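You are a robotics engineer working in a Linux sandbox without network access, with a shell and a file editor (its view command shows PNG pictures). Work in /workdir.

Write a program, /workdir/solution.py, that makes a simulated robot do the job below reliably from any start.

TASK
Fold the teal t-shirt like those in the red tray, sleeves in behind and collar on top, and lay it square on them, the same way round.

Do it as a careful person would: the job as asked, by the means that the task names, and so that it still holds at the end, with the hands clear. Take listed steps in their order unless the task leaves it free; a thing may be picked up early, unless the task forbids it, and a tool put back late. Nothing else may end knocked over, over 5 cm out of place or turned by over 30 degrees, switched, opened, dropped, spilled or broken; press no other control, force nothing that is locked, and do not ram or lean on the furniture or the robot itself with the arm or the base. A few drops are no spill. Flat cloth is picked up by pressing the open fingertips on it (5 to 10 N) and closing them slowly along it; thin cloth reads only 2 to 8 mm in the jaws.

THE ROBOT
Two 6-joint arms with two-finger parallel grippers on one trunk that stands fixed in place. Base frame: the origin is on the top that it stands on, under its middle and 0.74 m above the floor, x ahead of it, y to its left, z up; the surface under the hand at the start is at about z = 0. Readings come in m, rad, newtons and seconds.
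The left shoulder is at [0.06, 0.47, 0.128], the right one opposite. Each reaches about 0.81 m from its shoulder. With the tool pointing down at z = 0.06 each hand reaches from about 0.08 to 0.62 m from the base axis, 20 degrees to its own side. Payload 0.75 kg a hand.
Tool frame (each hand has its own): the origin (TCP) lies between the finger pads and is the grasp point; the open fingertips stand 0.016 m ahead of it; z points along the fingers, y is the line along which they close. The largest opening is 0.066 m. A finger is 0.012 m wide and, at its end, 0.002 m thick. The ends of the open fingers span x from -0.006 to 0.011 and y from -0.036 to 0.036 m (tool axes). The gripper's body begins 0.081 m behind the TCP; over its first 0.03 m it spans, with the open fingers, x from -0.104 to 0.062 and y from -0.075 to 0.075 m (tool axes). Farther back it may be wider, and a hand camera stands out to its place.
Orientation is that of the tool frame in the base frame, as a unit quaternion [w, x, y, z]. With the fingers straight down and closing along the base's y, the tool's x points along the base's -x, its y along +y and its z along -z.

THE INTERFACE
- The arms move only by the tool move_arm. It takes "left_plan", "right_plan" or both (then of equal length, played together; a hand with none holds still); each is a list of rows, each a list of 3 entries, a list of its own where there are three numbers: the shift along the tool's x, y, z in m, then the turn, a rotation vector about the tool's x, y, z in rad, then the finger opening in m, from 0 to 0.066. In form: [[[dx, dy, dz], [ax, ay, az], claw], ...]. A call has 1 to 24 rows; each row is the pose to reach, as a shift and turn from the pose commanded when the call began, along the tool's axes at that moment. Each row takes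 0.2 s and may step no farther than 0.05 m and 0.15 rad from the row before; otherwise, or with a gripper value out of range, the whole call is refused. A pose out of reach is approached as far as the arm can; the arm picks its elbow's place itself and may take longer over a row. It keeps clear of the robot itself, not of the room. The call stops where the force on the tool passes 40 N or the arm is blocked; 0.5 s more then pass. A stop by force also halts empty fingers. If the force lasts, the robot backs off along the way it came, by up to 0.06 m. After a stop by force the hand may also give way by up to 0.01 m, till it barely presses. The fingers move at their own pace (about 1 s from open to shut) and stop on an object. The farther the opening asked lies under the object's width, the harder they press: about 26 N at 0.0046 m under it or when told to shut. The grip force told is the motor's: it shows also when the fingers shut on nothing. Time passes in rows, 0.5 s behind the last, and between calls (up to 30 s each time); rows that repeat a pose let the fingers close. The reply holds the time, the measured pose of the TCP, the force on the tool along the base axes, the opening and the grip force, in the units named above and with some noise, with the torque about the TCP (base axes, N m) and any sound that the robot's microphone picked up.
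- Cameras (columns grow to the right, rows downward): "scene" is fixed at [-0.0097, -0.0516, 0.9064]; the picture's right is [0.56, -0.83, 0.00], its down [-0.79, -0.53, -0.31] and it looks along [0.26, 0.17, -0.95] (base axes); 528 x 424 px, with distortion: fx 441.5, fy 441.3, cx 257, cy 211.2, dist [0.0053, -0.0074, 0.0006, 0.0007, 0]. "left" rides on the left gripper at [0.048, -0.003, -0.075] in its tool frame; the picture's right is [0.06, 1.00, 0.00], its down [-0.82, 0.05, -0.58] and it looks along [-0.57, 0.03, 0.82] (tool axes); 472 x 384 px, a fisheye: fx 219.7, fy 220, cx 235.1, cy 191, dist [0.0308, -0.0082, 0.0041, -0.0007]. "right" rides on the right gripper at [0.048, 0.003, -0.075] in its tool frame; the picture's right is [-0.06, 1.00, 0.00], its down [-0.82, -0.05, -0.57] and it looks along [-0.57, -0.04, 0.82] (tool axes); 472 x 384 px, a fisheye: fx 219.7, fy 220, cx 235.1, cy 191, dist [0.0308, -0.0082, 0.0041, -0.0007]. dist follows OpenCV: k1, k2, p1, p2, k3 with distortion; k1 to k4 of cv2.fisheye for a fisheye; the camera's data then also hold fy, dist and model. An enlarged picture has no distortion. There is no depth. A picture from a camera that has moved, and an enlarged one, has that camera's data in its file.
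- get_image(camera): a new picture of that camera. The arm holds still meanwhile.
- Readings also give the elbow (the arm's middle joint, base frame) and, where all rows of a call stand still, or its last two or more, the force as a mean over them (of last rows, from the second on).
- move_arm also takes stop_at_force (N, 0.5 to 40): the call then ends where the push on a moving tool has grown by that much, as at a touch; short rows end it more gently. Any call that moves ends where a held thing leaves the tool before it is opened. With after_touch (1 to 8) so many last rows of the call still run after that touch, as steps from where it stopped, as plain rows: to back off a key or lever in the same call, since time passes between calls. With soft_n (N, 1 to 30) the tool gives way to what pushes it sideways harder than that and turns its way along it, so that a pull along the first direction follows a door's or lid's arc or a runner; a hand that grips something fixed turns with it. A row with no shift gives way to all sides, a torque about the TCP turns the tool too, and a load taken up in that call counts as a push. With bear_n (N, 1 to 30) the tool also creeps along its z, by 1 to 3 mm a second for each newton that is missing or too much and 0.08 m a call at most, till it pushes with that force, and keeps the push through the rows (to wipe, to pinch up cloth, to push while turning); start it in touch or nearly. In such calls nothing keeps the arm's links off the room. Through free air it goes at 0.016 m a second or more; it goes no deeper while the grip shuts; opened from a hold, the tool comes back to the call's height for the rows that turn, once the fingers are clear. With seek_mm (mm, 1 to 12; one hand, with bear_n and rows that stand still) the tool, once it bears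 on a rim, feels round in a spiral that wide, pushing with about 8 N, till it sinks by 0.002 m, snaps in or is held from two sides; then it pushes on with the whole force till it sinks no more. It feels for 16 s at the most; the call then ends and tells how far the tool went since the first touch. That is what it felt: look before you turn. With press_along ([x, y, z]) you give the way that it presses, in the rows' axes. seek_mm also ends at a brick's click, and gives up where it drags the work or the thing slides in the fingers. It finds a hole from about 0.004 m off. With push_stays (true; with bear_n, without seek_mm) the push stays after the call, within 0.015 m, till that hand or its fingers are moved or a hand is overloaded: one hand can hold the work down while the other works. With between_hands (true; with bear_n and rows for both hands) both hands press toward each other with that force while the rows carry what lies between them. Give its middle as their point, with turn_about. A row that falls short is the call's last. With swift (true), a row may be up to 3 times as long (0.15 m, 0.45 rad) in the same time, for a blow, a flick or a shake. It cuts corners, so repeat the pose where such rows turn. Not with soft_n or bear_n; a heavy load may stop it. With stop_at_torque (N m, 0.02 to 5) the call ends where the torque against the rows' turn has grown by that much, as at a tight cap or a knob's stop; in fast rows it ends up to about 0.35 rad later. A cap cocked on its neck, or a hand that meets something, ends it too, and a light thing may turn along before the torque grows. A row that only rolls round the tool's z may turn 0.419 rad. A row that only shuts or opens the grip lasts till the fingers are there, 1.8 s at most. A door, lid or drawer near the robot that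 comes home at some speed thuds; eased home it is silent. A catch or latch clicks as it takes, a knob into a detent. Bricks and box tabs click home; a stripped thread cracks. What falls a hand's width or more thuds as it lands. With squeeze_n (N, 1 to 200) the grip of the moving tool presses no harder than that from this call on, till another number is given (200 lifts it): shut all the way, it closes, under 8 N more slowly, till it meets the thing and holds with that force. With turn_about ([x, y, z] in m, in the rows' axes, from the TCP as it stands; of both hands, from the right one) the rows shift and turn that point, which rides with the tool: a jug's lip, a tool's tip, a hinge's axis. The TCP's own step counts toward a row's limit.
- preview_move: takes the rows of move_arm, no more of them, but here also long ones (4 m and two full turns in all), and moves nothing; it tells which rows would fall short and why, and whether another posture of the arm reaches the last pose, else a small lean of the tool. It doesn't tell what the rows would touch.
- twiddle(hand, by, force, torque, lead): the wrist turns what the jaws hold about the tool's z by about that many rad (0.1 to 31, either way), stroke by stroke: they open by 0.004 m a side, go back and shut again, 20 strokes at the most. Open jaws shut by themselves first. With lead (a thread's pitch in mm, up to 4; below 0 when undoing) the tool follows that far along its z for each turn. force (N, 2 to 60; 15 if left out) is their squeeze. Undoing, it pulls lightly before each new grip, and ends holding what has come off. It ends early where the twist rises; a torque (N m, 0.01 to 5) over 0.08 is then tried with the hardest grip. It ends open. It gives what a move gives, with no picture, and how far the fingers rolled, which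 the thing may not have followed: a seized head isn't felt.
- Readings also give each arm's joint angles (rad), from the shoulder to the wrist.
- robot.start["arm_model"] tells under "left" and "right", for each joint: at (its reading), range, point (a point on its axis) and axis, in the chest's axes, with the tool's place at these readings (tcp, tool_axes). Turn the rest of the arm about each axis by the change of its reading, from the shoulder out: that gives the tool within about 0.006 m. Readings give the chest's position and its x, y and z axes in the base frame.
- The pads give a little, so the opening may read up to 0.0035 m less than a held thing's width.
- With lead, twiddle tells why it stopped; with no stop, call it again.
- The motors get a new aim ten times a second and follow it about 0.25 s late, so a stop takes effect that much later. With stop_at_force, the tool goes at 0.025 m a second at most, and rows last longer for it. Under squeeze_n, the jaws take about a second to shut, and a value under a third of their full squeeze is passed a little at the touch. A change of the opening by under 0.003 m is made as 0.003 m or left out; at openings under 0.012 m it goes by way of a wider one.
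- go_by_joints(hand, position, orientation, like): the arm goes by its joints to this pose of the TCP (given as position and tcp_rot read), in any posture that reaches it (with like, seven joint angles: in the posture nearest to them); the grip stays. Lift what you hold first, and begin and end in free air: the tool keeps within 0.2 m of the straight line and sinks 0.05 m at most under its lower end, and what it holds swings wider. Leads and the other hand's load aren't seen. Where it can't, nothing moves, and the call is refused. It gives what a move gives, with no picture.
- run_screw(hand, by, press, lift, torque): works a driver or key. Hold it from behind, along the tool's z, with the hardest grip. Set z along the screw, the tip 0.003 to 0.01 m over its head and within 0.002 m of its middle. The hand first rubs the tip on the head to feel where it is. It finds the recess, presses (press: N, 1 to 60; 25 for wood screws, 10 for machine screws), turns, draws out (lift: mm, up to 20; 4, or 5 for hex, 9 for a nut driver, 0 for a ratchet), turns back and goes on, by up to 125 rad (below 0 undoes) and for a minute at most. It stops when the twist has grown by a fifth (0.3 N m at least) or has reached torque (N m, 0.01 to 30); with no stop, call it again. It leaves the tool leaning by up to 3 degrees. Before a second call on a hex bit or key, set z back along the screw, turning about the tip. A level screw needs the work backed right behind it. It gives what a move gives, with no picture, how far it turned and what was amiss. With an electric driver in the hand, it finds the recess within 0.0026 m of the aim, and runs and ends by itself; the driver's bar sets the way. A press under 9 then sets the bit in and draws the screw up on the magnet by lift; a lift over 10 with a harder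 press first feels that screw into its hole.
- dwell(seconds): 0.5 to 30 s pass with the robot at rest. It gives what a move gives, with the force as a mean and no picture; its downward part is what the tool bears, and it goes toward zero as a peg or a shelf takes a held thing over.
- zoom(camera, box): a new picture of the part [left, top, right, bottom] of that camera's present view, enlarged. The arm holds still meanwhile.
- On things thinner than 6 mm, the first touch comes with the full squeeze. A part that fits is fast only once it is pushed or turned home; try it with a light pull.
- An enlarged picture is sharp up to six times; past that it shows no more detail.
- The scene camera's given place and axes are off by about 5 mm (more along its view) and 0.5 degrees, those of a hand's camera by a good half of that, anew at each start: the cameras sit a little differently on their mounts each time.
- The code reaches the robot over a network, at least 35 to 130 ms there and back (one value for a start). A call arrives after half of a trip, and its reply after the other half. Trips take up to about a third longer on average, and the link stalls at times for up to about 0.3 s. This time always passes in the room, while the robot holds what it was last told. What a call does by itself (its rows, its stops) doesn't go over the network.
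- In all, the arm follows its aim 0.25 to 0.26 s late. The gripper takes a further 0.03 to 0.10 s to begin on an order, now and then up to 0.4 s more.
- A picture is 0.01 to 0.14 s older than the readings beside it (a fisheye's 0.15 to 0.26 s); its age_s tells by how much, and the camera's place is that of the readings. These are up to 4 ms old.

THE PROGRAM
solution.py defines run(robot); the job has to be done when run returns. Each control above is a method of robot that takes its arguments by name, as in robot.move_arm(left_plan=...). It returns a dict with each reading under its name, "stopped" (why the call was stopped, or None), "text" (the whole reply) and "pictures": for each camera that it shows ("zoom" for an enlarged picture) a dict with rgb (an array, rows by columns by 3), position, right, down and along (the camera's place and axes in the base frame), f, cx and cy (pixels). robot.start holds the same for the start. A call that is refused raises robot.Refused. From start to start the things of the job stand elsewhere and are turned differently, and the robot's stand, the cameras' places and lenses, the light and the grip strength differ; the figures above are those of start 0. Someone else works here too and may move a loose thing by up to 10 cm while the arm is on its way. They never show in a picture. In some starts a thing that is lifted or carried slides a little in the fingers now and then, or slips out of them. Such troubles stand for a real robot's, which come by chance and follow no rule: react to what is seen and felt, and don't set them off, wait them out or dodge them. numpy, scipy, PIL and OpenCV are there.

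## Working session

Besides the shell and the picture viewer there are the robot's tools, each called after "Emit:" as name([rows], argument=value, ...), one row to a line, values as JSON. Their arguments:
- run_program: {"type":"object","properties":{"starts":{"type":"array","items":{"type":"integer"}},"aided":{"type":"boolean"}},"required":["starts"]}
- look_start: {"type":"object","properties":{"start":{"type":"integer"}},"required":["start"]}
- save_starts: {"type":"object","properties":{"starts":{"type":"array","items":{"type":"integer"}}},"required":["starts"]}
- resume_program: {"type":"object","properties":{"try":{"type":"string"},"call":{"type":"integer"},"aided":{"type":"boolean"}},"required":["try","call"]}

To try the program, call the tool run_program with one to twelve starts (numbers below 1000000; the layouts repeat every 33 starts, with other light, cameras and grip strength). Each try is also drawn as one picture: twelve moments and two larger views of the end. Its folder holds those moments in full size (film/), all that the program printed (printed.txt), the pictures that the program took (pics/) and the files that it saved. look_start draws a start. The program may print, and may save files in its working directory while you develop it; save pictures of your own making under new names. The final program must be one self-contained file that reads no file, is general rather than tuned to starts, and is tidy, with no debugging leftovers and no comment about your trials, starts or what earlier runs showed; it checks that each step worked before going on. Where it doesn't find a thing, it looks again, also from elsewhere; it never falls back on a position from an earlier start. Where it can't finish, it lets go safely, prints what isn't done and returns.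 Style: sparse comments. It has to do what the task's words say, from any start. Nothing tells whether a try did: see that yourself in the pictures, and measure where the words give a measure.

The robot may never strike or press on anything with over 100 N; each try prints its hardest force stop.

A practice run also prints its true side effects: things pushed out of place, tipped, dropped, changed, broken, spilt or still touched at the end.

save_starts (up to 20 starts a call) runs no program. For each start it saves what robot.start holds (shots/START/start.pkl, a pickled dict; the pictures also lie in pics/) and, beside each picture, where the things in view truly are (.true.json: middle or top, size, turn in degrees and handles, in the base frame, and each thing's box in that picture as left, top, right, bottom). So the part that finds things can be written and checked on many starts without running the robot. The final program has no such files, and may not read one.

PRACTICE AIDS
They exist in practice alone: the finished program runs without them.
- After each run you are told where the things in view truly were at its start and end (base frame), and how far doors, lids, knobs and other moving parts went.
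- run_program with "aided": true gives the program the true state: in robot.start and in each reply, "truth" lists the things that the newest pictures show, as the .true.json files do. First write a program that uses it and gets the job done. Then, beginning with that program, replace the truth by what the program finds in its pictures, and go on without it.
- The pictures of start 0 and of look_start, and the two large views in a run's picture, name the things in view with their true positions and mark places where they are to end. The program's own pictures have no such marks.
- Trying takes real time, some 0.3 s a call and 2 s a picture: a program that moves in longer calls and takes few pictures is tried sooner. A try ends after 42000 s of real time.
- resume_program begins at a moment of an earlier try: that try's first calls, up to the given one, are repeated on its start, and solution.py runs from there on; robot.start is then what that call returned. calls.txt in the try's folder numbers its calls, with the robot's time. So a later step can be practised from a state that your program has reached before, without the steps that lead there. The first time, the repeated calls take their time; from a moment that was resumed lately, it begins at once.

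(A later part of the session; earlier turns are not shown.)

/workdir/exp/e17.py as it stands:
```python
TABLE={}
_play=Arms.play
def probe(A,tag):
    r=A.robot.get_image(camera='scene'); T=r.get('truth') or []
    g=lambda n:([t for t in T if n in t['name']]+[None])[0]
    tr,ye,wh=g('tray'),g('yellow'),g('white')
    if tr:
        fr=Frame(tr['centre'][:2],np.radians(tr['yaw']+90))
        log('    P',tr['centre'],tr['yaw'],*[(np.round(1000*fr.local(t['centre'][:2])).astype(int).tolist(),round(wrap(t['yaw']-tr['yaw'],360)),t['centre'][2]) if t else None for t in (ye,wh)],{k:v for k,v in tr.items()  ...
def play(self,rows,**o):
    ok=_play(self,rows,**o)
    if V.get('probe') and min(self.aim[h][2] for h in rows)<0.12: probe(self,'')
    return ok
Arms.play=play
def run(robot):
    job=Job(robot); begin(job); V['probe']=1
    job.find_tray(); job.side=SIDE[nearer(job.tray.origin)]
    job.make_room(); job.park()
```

```bash
cd /workdir; cat build.sh; wc -l src/*.py exp/common3.py exp/e16.py exp/e17.py; cat src/job.py
```

```text
#!/bin/bash
cd /workdir; cat src/motion.py src/dev.py src/vision.py src/tray.py src/hands.py "$@" > solution.py
  144 src/base0.py
   19 src/dev.py
  180 src/hands.py
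  445 src/job.py
  185 src/motion.py
   94 src/tray.py
  268 src/vision.py
   23 exp/common3.py
    1 exp/e16.py
   18 exp/e17.py
 1377 total


FOLD = 0.088
RIM_GRIP, FOOT = np.array([0.08, 0.142]), 0.132
AHEAD = {"left": 0.0, "right": 0.0}
INWARD, INWARD_LEAN = {"left": -np.pi / 2, "right": np.pi / 2}, 0.42
ON_PILE = PILE_TOP + 0.016
PATIENCE, LAST_START = 650, 950


def by_side(first, second, leftward=(0, 1)):
    """Deals two things, each beginning with a place, to the left and the right hand."""
    return dict(zip(HANDS, sorted((first, second), key=lambda thing: -thing[0] @ leftward)))


def arc(start, end, rise, low):
    return [(at(start + (end - start) * (1 - np.cos(t)) / 2, low * t / np.pi + rise * np.sin(t)), None)
            for t in np.linspace(0, np.pi, 9)[1:]]


def over(frame, *way):
    """A way for both hands along the frame's middle line, from (up, height) or (up, height, tilt)."""
    return [(frame.point((0, up)), height, wrap(frame.turn, np.pi), sum(tilt)) for up, height, *tilt in way]


def side_edge(view, frame, side, up):
    return side * frame.local(view.edge(frame.point((0, up)), side * frame.across))[0]


def midway(view, frame, ups):
    return np.mean([view.edge(frame.point((0, up)), side * frame.across) for up in ups for side in (1, -1)], axis=0)


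def middle_line(view, low, high):
    """The frame at the hem that runs through both places on the cloth."""
    line = Frame(low, angle(high - low))
    hem = [line.local(view.edge(line.point((across, 0)), -line.up))[1] for across in np.arange(-2, 3) * 0.02]
    return Frame(line.point((0, np.median(hem))), line.turn)


def find_neck(view, frame):
    points = TOP_PART[np.abs(TOP_PART[:, 0]) < 0.07]
    found = least_squares(lambda q: np.r_[sample(view.depth, frame.point(points + q)), 0.3 * q], [0.0, 0.0],
                          loss="soft_l1", f_scale=0.003, x_scale=0.01)
    return frame.point(found.x + [0, LENGTH])


def loose_hem(view, frame, side):
    """How far up to take this side of the hem; None if it is turned in."""
    return next((up for up in (0.06, 0.03) if side_edge(view, frame, side, up) > FOLD + 0.025), None)


def loose_sleeve(view, frame, side):
    """How far up to take this sleeve, or what else still stands out on its side; None if all is turned in."""
    points = frame.local(view.cloth) * [side, 1]
    points = points[(points[:, 1] > 0.1) & (points[:, 1] < 0.39)]
    widest = points[:, 0].max()
    if widest > HALF:
        return np.clip(points[points[:, 0] > widest - 0.03, 1].mean() - 0.02, 0.255, 0.3)
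    return min(points[points[:, 0] > widest - 0.01, 1].mean(), 0.36) if widest > FOLD + 0.036 else None


def near_foot(frame):
    return np.linalg.norm(frame.origin - SHOULDER[nearer(frame.origin)][:2]) < 0.31


def cleared(frame, margin=0.0):
    """The tray's frame, shifted as far as is needed to clear the nearer arm's foot."""
    foot = SHOULDER[nearer(frame.origin)][:2]
    gap = frame.point(np.clip(frame.local(foot), -TRAY / 2, TRAY / 2)) - foot
    return Frame(frame.origin + unit(gap) * max(FOOT + margin - np.linalg.norm(gap), 0), frame.turn)


class Job(Hands):
    tray = home = lay = None
    side, misses = 1, 0

    def in_time(self):
        return self.reading["time_s"] < V.get('limit', 620)

    def expect(self, fine, complaint):
        """Begins again over a flaw while there is time for that."""
        if not fine:
            if self.reading["time_s"] < PATIENCE:
                raise Setback(complaint)
            print("Not as it should be:", complaint)

    def find_tray(self):
        """Finds the tray anew, with its frame pointing to the pile's collars."""
        self.park()
        scene, spots = self.picture("scene"), list(LOOKOUTS)
        rim = rim_points(scene)
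        if self.tray is not None:
            spots.insert(0, self.tray.origin)
        elif len(rim) > 60:
            spots.insert(0, np.array(cv2.minAreaRect(rim.astype(np.float32))[0]))
        for spot in spots:
            for _ in range(2):
                frame, picture, share = fit_tray([self.peer(spot, 0.35), scene])
                if frame is None:
                    break
                if share > (0.25 if self.tray and np.linalg.norm(frame.origin - spot) < 0.06 else 0.5):
                    ends = [frame, Frame(frame.origin, frame.turn + np.pi)]
                    self.tray = max(ends, key=lambda end: neckline(picture, end, PILE_TOP)
                                    if self.tray is None else end.up @ self.tray.up)
                    terr(self.tray)  #DEV
                    return
                spot = frame.origin
        raise Setback("the red tray was not found")

    def stroke(self, place, turn):
        """Takes the tray by the rim at its collar end, slides its middle to place and turns it."""
        tray, hand = self.tray, nearer(self.tray.origin)
        goal, way = Frame(place, tray.turn + turn), tray.local(place) + [turn * RIM_GRIP[1], 0]

        def awkward(p):
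            room = min(np.linalg.norm(frame.point(p) - SHOULDER[hand][:2]) for frame in (tray, goal))
            return abs(p[0] * (way[1] + abs(way[0]) / 2) - p[1] * way[0]) + 2 * max(0.18 - room, 0)

        spot = min(RIM_GRIP, RIM_GRIP * [-1, 1], key=awkward)
        rot = pinch_pose(hand, tray.point(spot), tray.up)
        if rot is None:
            raise Setback("the tray's rim is out of reach")
        swing = wrap(heading(hand, goal.point(spot)) - heading(hand, tray.point(spot)))
        if abs(roll(hand, tray.point(spot), rot) + turn - swing) > 2.5:
            rot = rot @ spin([0, 0, np.pi])

        def pose(share, height, claw=None):
            frame = Frame(tray.origin + share * (place - tray.origin), tray.turn + share * turn)
            frame = cleared(frame, 0.03 * np.sin(np.pi * share)) if 0 < share < 1 else frame
            turned_rot = spin([0, 0, share * turn]) @ rot
            return at(frame.point(spot), height) - turned_rot @ TIP, turned_rot, claw

        self.park([other for other in HANDS if other != hand])
        if not self.move({hand: [self.rise(hand, 0.13), pose(0, 0.14, 0.032), pose(0, 0.09)]}):
            return
        rim = tray.local(rim_points(self.picture(hand))) - spot
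        rim = rim[(np.abs(rim) < [0.04, 0.03]).all(axis=1), 1] - (TRAY[1] / 2 - spot[1])
        log('  rim', spot, place, round(turn, 2), len(rim), np.median(rim) if len(rim) else None)  #DEV
        if len(rim) < 12 or abs(np.median(rim)) > 0.018:
            return
        spot = spot + [0, 0.6 * np.median(rim)]
        self.home = self.home or tray
        if self.move({hand: [pose(0, 0.03), pose(0, 0.0)]}, step=0.03):
            self.move({hand: [(self.place(hand) + [0, 0, 0.001], None, None)]})
            self.grip([hand], 0.0, 200)
            care = {"stop_at_force": 20} if near_foot(tray) or near_foot(goal) else {}
            if self.holding([hand]) and self.move({hand: [pose(i / 6, 0.006) for i in range(7)]}, 0.025, **care):
                self.tray = goal
        self.release([hand], 0.018)

    def slide_tray(self, goal, slack):
        """Slides the tray to goal; it is turned only where its corners stay clear of the arm's foot."""
        for _ in range(14):
            turn = wrap(goal.turn - self.tray.turn)
            if np.linalg.norm(goal.origin - self.tray.origin) < slack and abs(turn) < 7 * slack:
                return
            wide = abs(turn) > (0.25 if near_foot(goal) and self.tray.up[0] > 0 else 0.7)
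            limit = 0.3 if near_foot(self.tray) and wide else 1.15
            self.stroke(np.array([0.36, self.side * 0.26]) if wide else goal.origin,
                        np.clip(turn + np.clip(turn / 3, -0.08, 0.08), -limit, limit))
            self.find_tray()
        raise Setback("the tray could not be slid into place")

    def make_room(self):
        if (self.side * self.tray.point(TRAY * CORNERS)[:, 1]).min() < 0.165 or self.tray.up[0] > -0.7:
            self.slide_tray(Frame((np.clip(self.tray.origin[0], 0.34, 0.38), self.side * 0.35), np.pi), 0.035)

    def put_tray_back(self):
        if self.home is not None:
            away = unit(cleared(self.home).origin - self.home.origin)
            self.slide_tray(Frame(self.home.origin + 0.014 * away, self.home.turn), 0.022)

    def string_out(self, hand):
        """Lays what hangs from one hand down in a line toward the robot."""
        y = self.lay.origin[1] + SIDE[hand] * 0.03
        here, rot = self.tip(hand), upright(heading(hand, (0.3, y)))
        self.carry({hand: [(at(here, max(here[2], 0.38)), None)] + [
            (np.array([x, y, z]), rot) for x, z in ((0.46, 0.44), (0.43, 0.33), (0.3, 0.15), (0.17, 0.015))]})
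        self.release([hand], 0.04)

    def let_go(self):
        """Sets down what is still held and clears the hands."""
        shut = [hand for hand in HANDS if self.claw[hand] == 0]
        bearer = [hand for hand in shut if self.holding([hand]) and self.tip(hand)[2] > 0.1
                  and hand not in self.astray][:1]
        others = [hand for hand in shut if hand not in bearer]
        if others:
            self.release(others, 0.04)
        self.park([hand for hand in HANDS if hand not in bearer])
        for hand in bearer:
            self.string_out(hand)

    def draw_out(self):
        """Lifts the shirt with one hand from wherever it lies, on the table or on the pile, and strings it out."""
        view = self.survey(0.008)
        raised = beyond(self.tray, TRAY, view.cloth.mean(axis=0)) < 0
        if raised:
            view = self.survey(ON_PILE)
        room = -beyond(self.tray, PILE, GRID) if raised else beyond(self.tray, TRAY, GRID)
        spots = GRID[(view.depth > 0.02) & (room > 0.03) & (beyond(Frame((0.32, 0), 0), (0.8, 0.36), GRID) < 0)]
        if not len(spots):
            raise Setback("the shirt lies out of reach")
        spot = spots[np.argmax(np.linalg.norm(spots - view.cloth.mean(axis=0), axis=1))]
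        hand = nearer(spot)
        self.pinch(view, {hand: (spot, along(heading(hand, spot) + np.pi / 2))}, 0.04, PILE_TOP * raised, 0.13)
        self.string_out(hand)

    def take_ends(self, view, ends, leftward=(0, 1)):
        """Pinches two ends of the shirt; after a miss, the hands come straight from their shoulders."""
        spots = {}
        for hand, (end,) in by_side(*zip(ends), leftward).items():
            inward = unit(view.cloth[np.linalg.norm(view.cloth - end, axis=1) < 0.04].mean(axis=0) - end)
            yaw = heading(hand, end) if self.misses else angle(inward)
            spots[hand] = end + 0.024 * inward, along(yaw + np.pi / 2)
        if beyond(self.tray, TRAY, np.array([spot for spot, _ in spots.values()])).min() < 0.01:
            raise Missed("the cloth lies on the tray")
        self.pinch(view, spots, 0.04, clear=0.13, lean=0.3 if self.misses else 0.15)

    def spread(self, view, ends, leftward=(0, 1)):
        """Lifts the shirt by two ends, draws it taut and lays it away from the robot."""
        self.take_ends(view, ends, leftward)
        gap, facing = min(self.gap(), 0.44), self.grasp_line()[0]
        swing = [(self.lay.point((0, 0.22)), 0.16, facing / 2, 0)] if abs(facing) > 1 else []
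        self.tow(gap, AHEAD, swing + over(self.lay, (0.18, 0.2), (0.09, 0.4)))
        fault(self, 'slip1')  #DEV
        while gap < 0.425:
            gap += 0.04 if gap < 0.37 else 0.02
            self.tow(gap, AHEAD, over(self.lay, (0.09, 0.4)))
            if np.linalg.norm(self.aim["left"] - self.aim["right"]) \
                    - np.linalg.norm(self.place("left") - self.place("right")) > 0.019:
                break
        self.tow(gap - 0.015, AHEAD, over(self.lay, (0.085, 0.35), (0.12, 0.28), (0.2, 0.18), (0.375, 0.014)))
        self.release(HANDS, 0.04)

    def turn_sideways(self, view, frame):
        """Lays the shirt crosswise by its sleeves, so that each hand can take the other's; gives their places."""
        self.take_ends(view, find_sleeves(view, frame))
        way = [(np.array([0.33, -self.side * y]), height, self.side * turn * np.pi / 2, 0) for y, height, turn in (
            (0.085, 0.2, 0), (0.13, 0.38, 0.5), (0.2, 0.38, 1), (0.18, 0.27, 1), (0.11, 0.15, 1), (-0.02, 0.014, 1))]
        self.tow(0.31, AHEAD, way)
        self.release(HANDS, 0.04)
        return [way[-1][0] + [x, self.side * 0.03] for x in (-0.2, 0.2)]

    def lay_by_hem(self, view, frame):
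        """Hangs the shirt by the corners of its hem and lays it down toward the robot."""
        outline, spots = frame.local(view.outline), []
        for side in (1, -1):
            corner = outline[np.argmax(outline @ [side, -1])]
            up = frame.local(view.edge(frame.point((corner[0] - side * 0.02, 0.05)), -frame.up))[1] + 0.008
            spots.append((frame.point((side * (side_edge(view, frame, side, up + 0.02) - 0.01), up)), frame.across))
        self.pinch(view, by_side(*spots), 0.032, lean=-0.3 if frame.origin[0] < 0.12 else 0)
        facing, yaws = self.grasp_line()
        way = [(frame.point((0, 0.14)), 0.2, facing, 0)] + over(
            self.lay, (0.32, 0.475), (0.45, 0.445), (0.41, 0.345), (0.25, 0.155), (0.09, 0.035, 0.15), (0.008, 0.008, 0.3))
        if V.get('fault') == 'slip2': self.tow(2 * HALF - 0.034, yaws, way[:2]); fault(self, 'slip2')  #DEV
        self.tow(2 * HALF - 0.034, yaws, way)
        self.release(HANDS)

    def flatten(self):
        """Brings the shirt flat and face down with its hem toward the robot; gives the view and its frame."""
        done, self.misses = ["heaped"], 0
        while self.in_time():
            view = self.survey(0.008 if done[-1] == "heaped" else 0.004)
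            frame, share = find_hem(view)
            seen(self, view, 's', 'hem', share, done[-4:])  #DEV
            whole = fit(view, frame, np.r_[HEM_PART, TOP_PART]) if share > 0.78 else None
            flat = whole and np.percentile(misfit(view, whole, TOP_PART), 70) < 0.012 and whole.up @ self.lay.up > 0.95
            motif = view.layer(lambda picture: colours(picture)["yellow"])[view.depth > 0.03].sum() * CELL ** 2
            if whole: log('flat', np.percentile(misfit(view, whole, TOP_PART), 70), 'sun', motif, whole.origin, whole.turn)  #DEV
            try:
                if self.misses == 3:
                    self.draw_out()
                    done.append("heaped")
                elif done[-1] == "sideways":
                    self.spread(view, [nearest(view.outline, sleeve) for sleeve in sleeves], (self.side, 0))
                    done.append("spread")
                elif flat and motif > 0.0004:
                    sleeves = self.turn_sideways(view, whole)
                    done.append("sideways")
                elif flat and np.linalg.norm(whole.origin - self.lay.origin) < 0.04 and abs(wrap(whole.turn)) < 0.12:
                    return view, whole
                elif whole and done[-2:] != ["laid"] * 2:
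                    self.lay_by_hem(view, frame)
                    done.append("laid")
                else:
                    self.spread(view, find_sleeves(view, self.lay) if done[-1] == "laid"
                                else find_corners(view, self.lay) if done[-1] == "spread" else find_ends(view))
                    done.append("spread")
                self.misses = 0
            except Missed as e:
                log('MISSED', e)  #DEV
                self.misses = (self.misses + 1) % 4
                self.let_go()
        raise Setback("the shirt could not be laid flat")

    def turn_in(self, view, frame, side, up):
        """Takes the side's edge at that height and turns it over the fold line."""
        hand, edge = HANDS[::side][0], side_edge(view, frame, side, up)
        bite, slant = (0.03, 0.01) if up > 0.2 else (0.024, 0.0)
        start = frame.point((side * (edge - bite / 2 + 0.004), up))
        end = frame.point((side * (2 * FOLD - edge + 0.016), up + slant))
        shift = self.pinch(view, {hand: (start, frame.across)}, bite + 0.008)
        self.carry({hand: arc(self.tip(hand)[:2], end + shift, 0.33 * np.linalg.norm(end - start), 0.016)}, step=0.035)
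        log('  pull', side, np.array([edge, up]), frame.local(end), frame.local(self.reached(hand) - shift), self.holding([hand]))  #DEV
        self.release([hand], 0.02)

    def fold_down(self, view, strip):
        """Lifts the shoulders, which draws the strip out, and lays them just beyond the hem."""
        across = np.clip(min(side_edge(view, strip, side, 0.38) for side in (1, -1)) - 0.014, 0.058, 0.075)
        tops = [strip.local(view.edge(strip.point((side * across, 0.35)), strip.up))[1] for side in (1, -1)]
        top, slant = np.mean(tops) - 0.012, np.clip((tops[0] - tops[1]) / 2, -0.008, 0.008)
        spots = [(strip.point((side * across, top + side * slant)), strip.up) for side in (1, -1)]
        shift = self.pinch(view, by_side(*spots), 0.044, lean=INWARD_LEAN, tilt=0.06 * at(strip.across, 0))
        gap, line = self.gap() + 0.002, Frame(strip.origin + shift, strip.turn)
        self.tow(gap, INWARD, over(line, (top + 0.005, 0.05, 0.06), (top + 0.02, 0.19)), INWARD_LEAN, 0.035)
        lifted, panel = View(self.picture("scene"), 0.006), Frame(strip.point((0, 0.115)), strip.turn)
        if not np.any(beyond(Frame(strip.point((0, 0.17)), strip.turn), (0.24, 0.16), lifted.cut) < 0):
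            hem = strip.local(lifted.edge(strip.point((0, 0.22)), -strip.up))[1]
            if abs(hem - 0.12) > 0.06:
                raise Setback("the strip did not follow its shoulders")
            panel = middle_line(lifted, midway(lifted, strip, (hem + 0.025, hem + 0.05)),
                                midway(lifted, strip, (hem + 0.12, hem + 0.15)))
        log('drag', 'tops', np.array(tops), 'gap', gap, 'panel', strip.local(panel.origin), wrap(panel.turn - strip.turn))  #DEV
        line = Frame(panel.point((0, -0.025)) + shift, panel.turn)
        self.tow(gap, INWARD, over(line, (0.23, 0.19), (0.12, 0.145), (0.035, 0.075, -0.3), (0, 0.028, -0.3)),
                 INWARD_LEAN, 0.04)
        self.release(HANDS, 0.03)

    def fold(self, view, frame):
        """Turns in the corners of the hem, then the sleeves, and folds the strip in half."""
        for _ in range(8):
            if sample(view.depth, frame.point([(0, 0.06), (0, 0.2), (0, 0.37)])).min() < 0.025:
                raise Setback("the shirt no longer lies straight")
            pulls = {side: loose_hem(view, frame, side) for side in (1, -1)}
            if not any(pulls.values()):
                frame = middle_line(view, midway(view, frame, (0.03, 0.06, 0.09)), find_neck(view, frame))
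                pulls = {side: loose_sleeve(view, frame, side) for side in (1, -1)}
            edges(view, frame)  #DEV
            try:
                if not any(pulls.values()):
                    halves = [side_edge(view, frame, side, up) for side in (1, -1) for up in np.arange(0.03, 0.37, 0.03)]
                    self.expect(min(halves) > FOLD - 0.026, "a side is turned in too far")
                    fault(self, 'strip')  #DEV
                    return self.fold_down(view, frame)
                for side, up in pulls.items():
                    if up:
                        self.turn_in(view, frame, side, up)
                view = self.survey(0.006)
            except Missed as e:
                log('MISSED', e)  #DEV
                self.let_go()
                old, view = view, self.survey(0.006)
                moved = view.cloth.mean(axis=0) - old.cloth.mean(axis=0)
                frame = follow(old, frame, view, Frame(frame.origin + moved, frame.turn))[0]
            seen(self, view, 'f')  #DEV
        raise Setback("the sides would not stay turned in")

    def draw_onto_pile(self, view):
        """Draws the bundle onto the pile by its fold; its open end trails all the way, which keeps it shut."""
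        bundle, (_, length) = rectangle(view.outline, self.lay.turn)
        spots = [(view.edge(bundle.point((across, 0)), bundle.up) - 0.008 * bundle.up, bundle.up)
                 for across in (0.068, -0.068)]
        shift = self.pinch(view, by_side(*spots), 0.04, lean=INWARD_LEAN)
        gap, pile = self.gap() + 0.002, pile_in(view.pictures[0], self.tray)
        line = Frame(pile.origin + shift, pile.turn)
        self.tow(gap, INWARD, over(bundle, (length / 2 - 0.03, 0.07), (length / 2 - 0.125, 0.125))
                 + over(Frame(line.origin + [0, self.side * 0.03], line.turn), (0.17, 0.14)), INWARD_LEAN, 0.035)
        fault(self, 'slip3')  #DEV
        self.tow(gap, INWARD, over(line, (0.08, 0.185), (0.02, 0.17), (-0.045, 0.09)), INWARD_LEAN, 0.03)
        for to_go, up, height in ((0.053, -0.085, 0.031), (0.013, -0.104, 0.024)):
            guess = Frame(pile.point((0, to_go)), pile.turn + np.pi)
            now, share = follow(view, bundle, View(self.picture("scene"), ON_PILE), guess)
            aside, skew = np.clip(pile.local(now.origin)[0], -0.03, 0.03), np.clip(now.turn - guess.turn, -0.15, 0.15)
            log('  steer', up, pile.local(now.origin) - [0, to_go], round(np.degrees(skew), 1), 'share', round(share, 2))  #DEV
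            trust = np.clip((share - 0.2) / 0.15, 0, 1) * (np.linalg.norm(now.origin - guess.origin) < 0.06)
            line = Frame(line.point((-trust * aside, 0)), line.turn - 0.7 * trust * skew)
            self.tow(gap, INWARD, over(line, (up, PILE_TOP + height)), INWARD_LEAN, 0.02)
        self.release(HANDS, 0.03, back=0.005, lift=0.07)
        return pile

    def stack(self):
        """Checks the folded shirt, brings the tray next to it and lays it on the pile, whose frame it gives."""
        view = self.survey(0.012)
        bundle, size = rectangle(view.outline, self.lay.turn)
        stray = beyond(bundle, size, view.outline)
        seen(self, view, 'folded', 'bundle', bundle.origin, np.degrees(bundle.turn).round(1), size, stray.max().round(3), stray.min().round(3), stray.std().round(4))  #DEV
        self.expect(np.abs(size - PILE).max() < 0.026 and stray.max() < 0.02 and stray.std() < 0.01,
                    "the folded shirt is not square")
        fault(self, 'bundle')  #DEV
        self.find_tray()
        self.slide_tray(Frame((0.36, self.side * ((self.side * view.outline[:, 1]).max() + 0.165)), np.pi), 0.025)
        for _ in range(3):
            try:
                view = self.survey(0.012)
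                seen(self, view, 'bundle')  #DEV
                return self.draw_onto_pile(view)
            except Missed as e:
                log('MISSED', e)  #DEV
                self.let_go()
        raise Setback("the folded shirt could not be picked up")

    def inspect(self, pile):
        view = self.survey(ON_PILE)
        shirt, size = rectangle(view.outline, pile.turn)
        off = np.abs(pile.local(shirt.point(size * CORNERS)) - PILE * CORNERS).max()
        seen(self, view, 'pile', 'INSPECT', pile.local(shirt.origin), np.degrees(wrap(shirt.turn - pile.turn)).round(1), size, 'off', off.round(3), 'out', beyond(shirt, size, view.outline).max().round(3)); final(self)  #DEV
        fault(self, 'pile')  #DEV
        self.expect(off < 0.032 and beyond(shirt, size, view.outline).max() < 0.022,
                    "the shirt does not lie square on the pile")

    def fold_and_stack(self):
        self.find_tray()
        self.side = SIDE[nearer(self.tray.origin)]
        self.lay = Frame((0.08, -self.side * 0.085), 0)
        for attempt in range(6):
            try:
                if attempt:
                    self.find_tray()
                    if np.mean(beyond(self.tray, TRAY, self.survey(0.008).cloth) < 0) > 0.05:
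                        self.draw_out()
                self.make_room()
                self.fold(*self.flatten())
                return self.inspect(self.stack())
            except Setback as setback:
                log('SETBACK', setback, self.reading['time_s'], self.reading['stopped'])  #DEV
                print("Setback:", setback)
                self.let_go()
                if not self.in_time():
                    break
        raise Setback("the shirt is not folded and stacked")


def run(robot):
    job = Job(robot)
    begin(job)  #DEV
    for step in (job.fold_and_stack, job.put_tray_back):
        try:
            step()
        except (Setback, robot.Refused, ValueError, cv2.error) as trouble:
            log('GAVE UP', __import__('traceback').format_exc())  #DEV
            print("Not done:", trouble)
            job.let_go()
    job.park()
    if job.tray: final(job)  #DEV
```

```bash
cd /workdir; cat src/motion.py src/dev.py exp/common3.py exp/e16.py exp/e17.py
```

```text
import numpy as np
import cv2
from scipy import ndimage
from scipy.optimize import least_squares, minimize
from scipy.spatial.transform import Rotation, Slerp

HANDS = ("left", "right")
SHOULDER = {"left": np.array([0.06, 0.47, 0.128]), "right": np.array([0.06, -0.47, 0.128])}
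UPPER_ARM, FOREARM, HAND = 0.306, 0.3, 0.2
TIP = np.array([0.004, 0, 0.016])


def at(p, z):
    return np.array([p[0], p[1], z], float)


def unit(v):
    return np.asarray(v, float) / max(np.linalg.norm(v), 1e-9)


def angle(v):
    return np.arctan2(v[1], v[0])


def along(a):
    return np.array([np.cos(a), np.sin(a)])


def wrap(a, period=2 * np.pi):
    return (a + period / 2) % period - period / 2


def heading(hand, p):
    return angle(np.asarray(p)[:2] - SHOULDER[hand][:2])


def spin(axis):
    return Rotation.from_rotvec(axis).as_matrix()


def upright(yaw, lean=0.0):
    """Fingers down and closing across yaw; lean tips them toward yaw."""
    return Rotation.from_euler("ZY", [yaw, np.pi - lean]).as_matrix()


def yaw_of(rot):
    return angle(rot[:, 1]) - np.pi / 2


def roll(hand, p, rot):
    """How far the wrist is rolled from its middle."""
    return wrap(yaw_of(rot) - heading(hand, p))


def stiffness(hand, p):
    """Newtons that the arm presses down with at p for each metre that it is held back."""
    return np.clip(150 / np.sum((p[:2] - SHOULDER[hand][:2]) ** 2), 800, 3000)


def in_reach(hand, p, fingers):
    """Whether the arm gets to p with the fingers pointing along each row of fingers."""
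    wrist = p - HAND * fingers - SHOULDER[hand]
    flat, far = np.hypot(wrist[:, 0], wrist[:, 1]), np.linalg.norm(wrist, axis=1)
    rise = np.arctan2(wrist[:, 2], flat) + np.arccos(np.clip(
        (UPPER_ARM ** 2 + far ** 2 - FOREARM ** 2) / (2 * UPPER_ARM * far), -1, 1))
    elbow = UPPER_ARM * np.c_[wrist[:, :2] * (np.cos(rise) / flat)[:, None], np.sin(rise)]
    bend = np.sum((wrist - elbow) * fingers, axis=1) / FOREARM
    return (far < 0.585) & (far > 0.16) & (bend > np.cos(1.95))


def reaching(hand, p, rot):
    """rot, tipped away from the shoulder as little as is needed to get to p."""
    if in_reach(hand, p, rot[None, :, 2])[0]:
        return rot
    side = at(along(heading(hand, p) - np.pi / 2), 0)
    turns = Rotation.from_rotvec(np.arange(0, 1.9, 0.01)[:, None] * side)
    fingers = turns.apply(rot[:, 2])
    good = in_reach(hand, p, fingers)
    best = np.argmax(good) if good.any() else np.argmax(fingers @ (p - SHOULDER[hand]))
    return turns[int(best)].as_matrix() @ rot


def pinch_pose(hand, xy, closing, least_lean=0.0, tilt=(0, 0, 0)):
    """The orientation nearest to the wanted closing line that sets both fingertips down at xy."""
    ahead = heading(hand, xy)
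    off = wrap(angle(closing) - np.pi / 2 - 0.75 * ahead, np.pi) - 0.25 * ahead
    leans = np.arange(least_lean, 0.8, 0.02)
    for share in np.linspace(1, 0, 11):
        yaw = ahead + off * share
        fingers = np.c_[np.sin(leans)[:, None] * along(yaw), -np.cos(leans)] @ spin(tilt).T
        good = in_reach(hand, at(xy, 0.04), fingers) & (leans < max(0.8 - 0.25 * share, least_lean + 0.2))
        if good.any():
            return spin(tilt) @ upright(yaw, leans[np.argmax(good)])
    return None


class Arms:
    def __init__(self, robot):
        self.robot, self.reading = robot, robot.start
        self.aim, self.rot, self.claw, self.astray = {}, {}, {}, set()
        for hand in HANDS:
            self.resync(hand)
            self.claw[hand] = min(self.width(hand), 0.066)

    def place(self, hand):
        return np.array(self.reading[hand + "_position"])

    def facing(self, hand):
        return Rotation.from_quat(np.roll(self.reading[hand + "_tcp_rot"], -1)).as_matrix()

    def width(self, hand):
        return self.reading[hand + "_grip_width"]

    def force(self, hand):
        return np.array(self.reading[hand + "_force"])

    def resync(self, hand):
        self.aim[hand], self.rot[hand] = self.place(hand), self.facing(hand)

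    def play(self, rows, **options):
        """Runs rows of (place, orientation, opening) for each hand; False if they were cut short."""
        for first in range(0, len(next(iter(rows.values()))), 24):
            part = {hand: rows[hand][first:first + 24] for hand in rows}
            plans = {hand + "_plan": [[(self.rot[hand].T @ (p - self.aim[hand])).tolist(),
                                       Rotation.from_matrix(self.rot[hand].T @ rot).as_rotvec().tolist(),
                                       float(claw)] for p, rot, claw in part[hand]] for hand in part}
            self.reading = self.robot.move_arm(**plans, **options)
            for hand in part:
                self.aim[hand], self.rot[hand], self.claw[hand] = part[hand][-1]
            log_move(self, part)  #DEV
            self.astray |= {hand for hand in part if np.linalg.norm(self.place(hand) - self.aim[hand]) > 0.04
                            or Rotation.from_matrix(self.facing(hand) @ self.rot[hand].T).magnitude() > 0.14}
            if self.reading["stopped"] or self.astray & set(part):
                for hand in part:
                    self.resync(hand)
                return False
        return True

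    def reset(self, hand, place, rot):
        """Goes to the pose with the elbow up and the wrist bent down."""
        like = [-heading(hand, place), -0.55, 0, 2.18, 0, 1.52, -heading(hand, place)]
        try:
            self.reading = self.robot.go_by_joints(hand=hand, position=list(place), like=like,
                                                   orientation=np.roll(Rotation.from_matrix(rot).as_quat(), 1).tolist())
        except self.robot.Refused:
            return
        self.aim[hand], self.rot[hand] = np.array(place), rot
        self.astray.discard(hand)
        log_move(self, {hand: []})  #DEV
        if self.reading["stopped"]:
            self.resync(hand)

    def route(self, ways, step=0.047):
        """Rows through each hand's waypoints (place, orientation, opening); None keeps an entry."""
        count = max(len(way) for way in ways.values())
        dense, cost = {}, np.full(6 * count, 1e-6)
        for hand, way in ways.items():
            last = (self.aim[hand], self.rot[hand], self.claw[hand])
            poses = [last]
            for point in list(way) + [(None, None, None)] * (count - len(way)):
                p, rot, claw = (old if new is None else new for old, new in zip(last, point))
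                p, turn = np.asarray(p, float), Rotation.from_matrix(last[1].T @ rot).as_rotvec()
                swing = wrap(heading(hand, p) - heading(hand, last[0]))
                if abs(swing + roll(hand, p, rot) - roll(hand, *last[:2])) > np.pi and np.linalg.norm(turn) > 2:
                    turn -= 2 * np.pi * unit(turn)
                for t in np.arange(1, 7) / 6:
                    q = last[0] + (p - last[0]) * t
                    poses.append((q, reaching(hand, q, last[1] @ spin(turn * t)), claw))
                last = (p, rot, claw)
            places, rots = np.array([p[0] for p in poses]), Rotation.from_matrix([p[1] for p in poses])
            cost = np.maximum.reduce([cost, np.linalg.norm(np.diff(places, axis=0), axis=1) / step,
                                      (rots[:-1].inv() * rots[1:]).magnitude() / max(0.145, 3 * step)])
            dense[hand] = places, rots, [p[2] for p in poses]
        clock = np.r_[0, np.cumsum(cost)]
        ticks = np.linspace(0, clock[-1], int(np.ceil(clock[-1])) + 1)[1:]
        return {hand: list(zip(np.stack([np.interp(ticks, clock, c) for c in places.T], axis=1),
                               Slerp(clock, rots)(ticks).as_matrix(),
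                               [claws[i] for i in np.searchsorted(clock, ticks)]))
                for hand, (places, rots, claws) in dense.items()}

    def move(self, ways, step=0.047, **options):
        return self.play(self.route(ways, step), **options)

    def grip(self, hands, claw, squeeze=15):
        return self.play({hand: [(self.aim[hand], self.rot[hand], claw)] for hand in hands}, squeeze_n=squeeze)
import time as _time, pickle as _pickle, builtins as _builtins
_D={'f':None,'n':0,'t0':_time.time(),'truth':None}
def log(*a):
    if _D['f'] is None: _D['f']=open('log.txt','w')
    with np.printoptions(precision=3,suppress=True,linewidth=200): _builtins.print(*a,file=_D['f'],flush=True)
def log_move(s,part):
    L=s.reading; _D['calls']=_D.get('calls',0)+1
    log(f"  mv{_D['calls']} t={L['time_s']} w={_time.time()-_D['t0']:.0f} n={len(next(iter(part.values())))}",L['stopped'] or '',
        *[f"| {h[0]} {np.round(s.place(h),3).tolist()} e{np.round(1000*(s.place(h)-s.aim[h])).astype(int).tolist()} r{np.degrees(Rotation.from_matrix(s.facing(h)@s.rot[h].T).magnitude()):.0f} F{np.round(s.force(h)).astype(int).tolist()} g{1000*s.width(h):.1f}/{L[h+'_grip_force']:.0f}" for h in part])
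    if L['stopped'] or any(np.linalg.norm(s.place(h)-s.aim[h])>0.022 for h in part): log('   TEXT',L['text'].split('time_s')[0][:400],L['text'][-300:].replace(chr(10),' '))
def keep(arms,r,name):
    _D['n']+=1; _D['calls']=_D.get('calls',0)+1; _D['truth']=r.get('truth')
    r=dict(r); r['pictures']={k:{a:b for a,b in p.items() if a!='masks'} for k,p in r['pictures'].items()}; r['readings']={k:v for k,v in arms.reading.items() if k not in('pictures','truth','text')}
    _pickle.dump(r,open(f"r{_D['n']:03d}_{name}.pkl",'wb'))
    log(f"  pic{_D['n']} call{_D['calls']} {name}")
def shot(arms,cam,name=None,box=None):
    r=arms.robot.get_image(camera=cam) if box is None else arms.robot.zoom(camera=cam,box=[int(x) for x in box])
    keep(arms,r,name or cam); return r['pictures'][cam if box is None else 'zoom']
def truth(name='teal'): return ([t for t in _D['truth'] or [] if name in t['name']]+[None])[0]

V={}
def terr(fr):
    t=truth('tray')
    if t: log('  TRAY err',1000*(fr.origin-t['centre'][:2]),np.degrees(wrap(fr.turn-np.radians(t['yaw']+90))).round(1),t['centre'],t['yaw'])
def seen(A,view,name,*a):
    log('LOOK',name,round(view.area,4),len(view.pictures),*a,{k:v for k,v in (truth() or {}).items() if k in('top_z','lies_open')}); keep(A,{'pictures':{'scene':{k:v for k,v in view.pictures[0].items() if k!='masks'}},'truth':_D['truth']},'V'+name); _D['calls']-=1
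def final(A):
    A.park(); c=shot(A,'scene','end'); u,v=pixels(c,np.array([at(A.tray.point(p),z) for p in TRAY/2*[[1,1],[1,-1],[-1,1],[-1,-1]] for z in(0,.07)]))
    box=[max(u.min()-12,0),max(v.min()-12,0),min(u.max()+12,527),min(v.max()+12,423)]
    if box[2]-box[0]>60 and box[3]-box[1]>60: shot(A,'scene','Zend',box)
LAY={0: (0.205, 0.037), 1: (0.224, -0.034), 2: (0.281, -0.073), 3: (0.356, -0.089), 4: (0.323, -0.081), 5: (0.417, -0.047), 6: (0.416, 0.083), 7: (0.22, 0.065), 8: (0.415, 0.014), 9: (0.257, -0.011), 10: (0.356, -0.061), 11: (0.376, -0.08), 12: (0.357, -0.087), 13: (0.326, -0.056), 14: (0.303, 0.013), 15: (0.225, 0.056), 16: (0.374, -0.125), 17: (0.306, -0.056), 18: (0.285, 0.036), 19: (0.293, -0.123), 20: (0.332, -0.044), 21: (0.22, -0.035), 22: (0.366, -0.098), 23: (0.351, 0.033), 24: (0.298, -0.092), 25: (0.323, -0.047), 26: (0.283, -0.013), 27: (0.32, -0.018), 28: (0.324, 0.049), 29: (0.348, -0.016), 30: (0.269, 0.011), 31: (0.434, -0.06), 32: (0.29, 0.013)}
def begin(A):
    V.clear(); T=_D['truth']=A.robot.start.get('truth')
    if T and TABLE:
        k=min(LAY,key=lambda k:np.hypot(LAY[k][0]-T[0]['centre'][0],LAY[k][1]-T[0]['centre'][1])); V.update(TABLE.get(k,{})); log('layout',k,V)
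def fault(A,name):
    if V.get('fault')==name:
        V['fault']=None; log('FAULT',name)
        if name.startswith('slip'): A.grip([V.get('hand','right')],0.02)
        raise Setback('injected '+name)
def edges(view,frame):
    for s in (1,-1): log('  edges', s, np.array([side_edge(view, frame, s, up) for up in (0.025, 0.06, 0.12, 0.2, 0.29, 0.34, 0.38)]))
TABLE={}
TABLE={}
_play=Arms.play
def probe(A,tag):
    r=A.robot.get_image(camera='scene'); T=r.get('truth') or []
    g=lambda n:([t for t in T if n in t['name']]+[None])[0]
    tr,ye,wh=g('tray'),g('yellow'),g('white')
    if tr:
        fr=Frame(tr['centre'][:2],np.radians(tr['yaw']+90))
        log('    P',tr['centre'],tr['yaw'],*[(np.round(1000*fr.local(t['centre'][:2])).astype(int).tolist(),round(wrap(t['yaw']-tr['yaw'],360)),t['centre'][2]) if t else None for t in (ye,wh)],{k:v for k,v in tr.items() if 'tilt' in k or k=='top_z'},'T',A.reading['right_wrist_torque'],A.reading['text'].split('time_s')[0][:200].replace('\n',' '))
def play(self,rows,**o):
    ok=_play(self,rows,**o)
    if V.get('probe') and min(self.aim[h][2] for h in rows)<0.12: probe(self,'')
    return ok
Arms.play=play
def run(robot):
    job=Job(robot); begin(job); V['probe']=1
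    job.find_tray(); job.side=SIDE[nearer(job.tray.origin)]
    job.make_room(); job.park()
```

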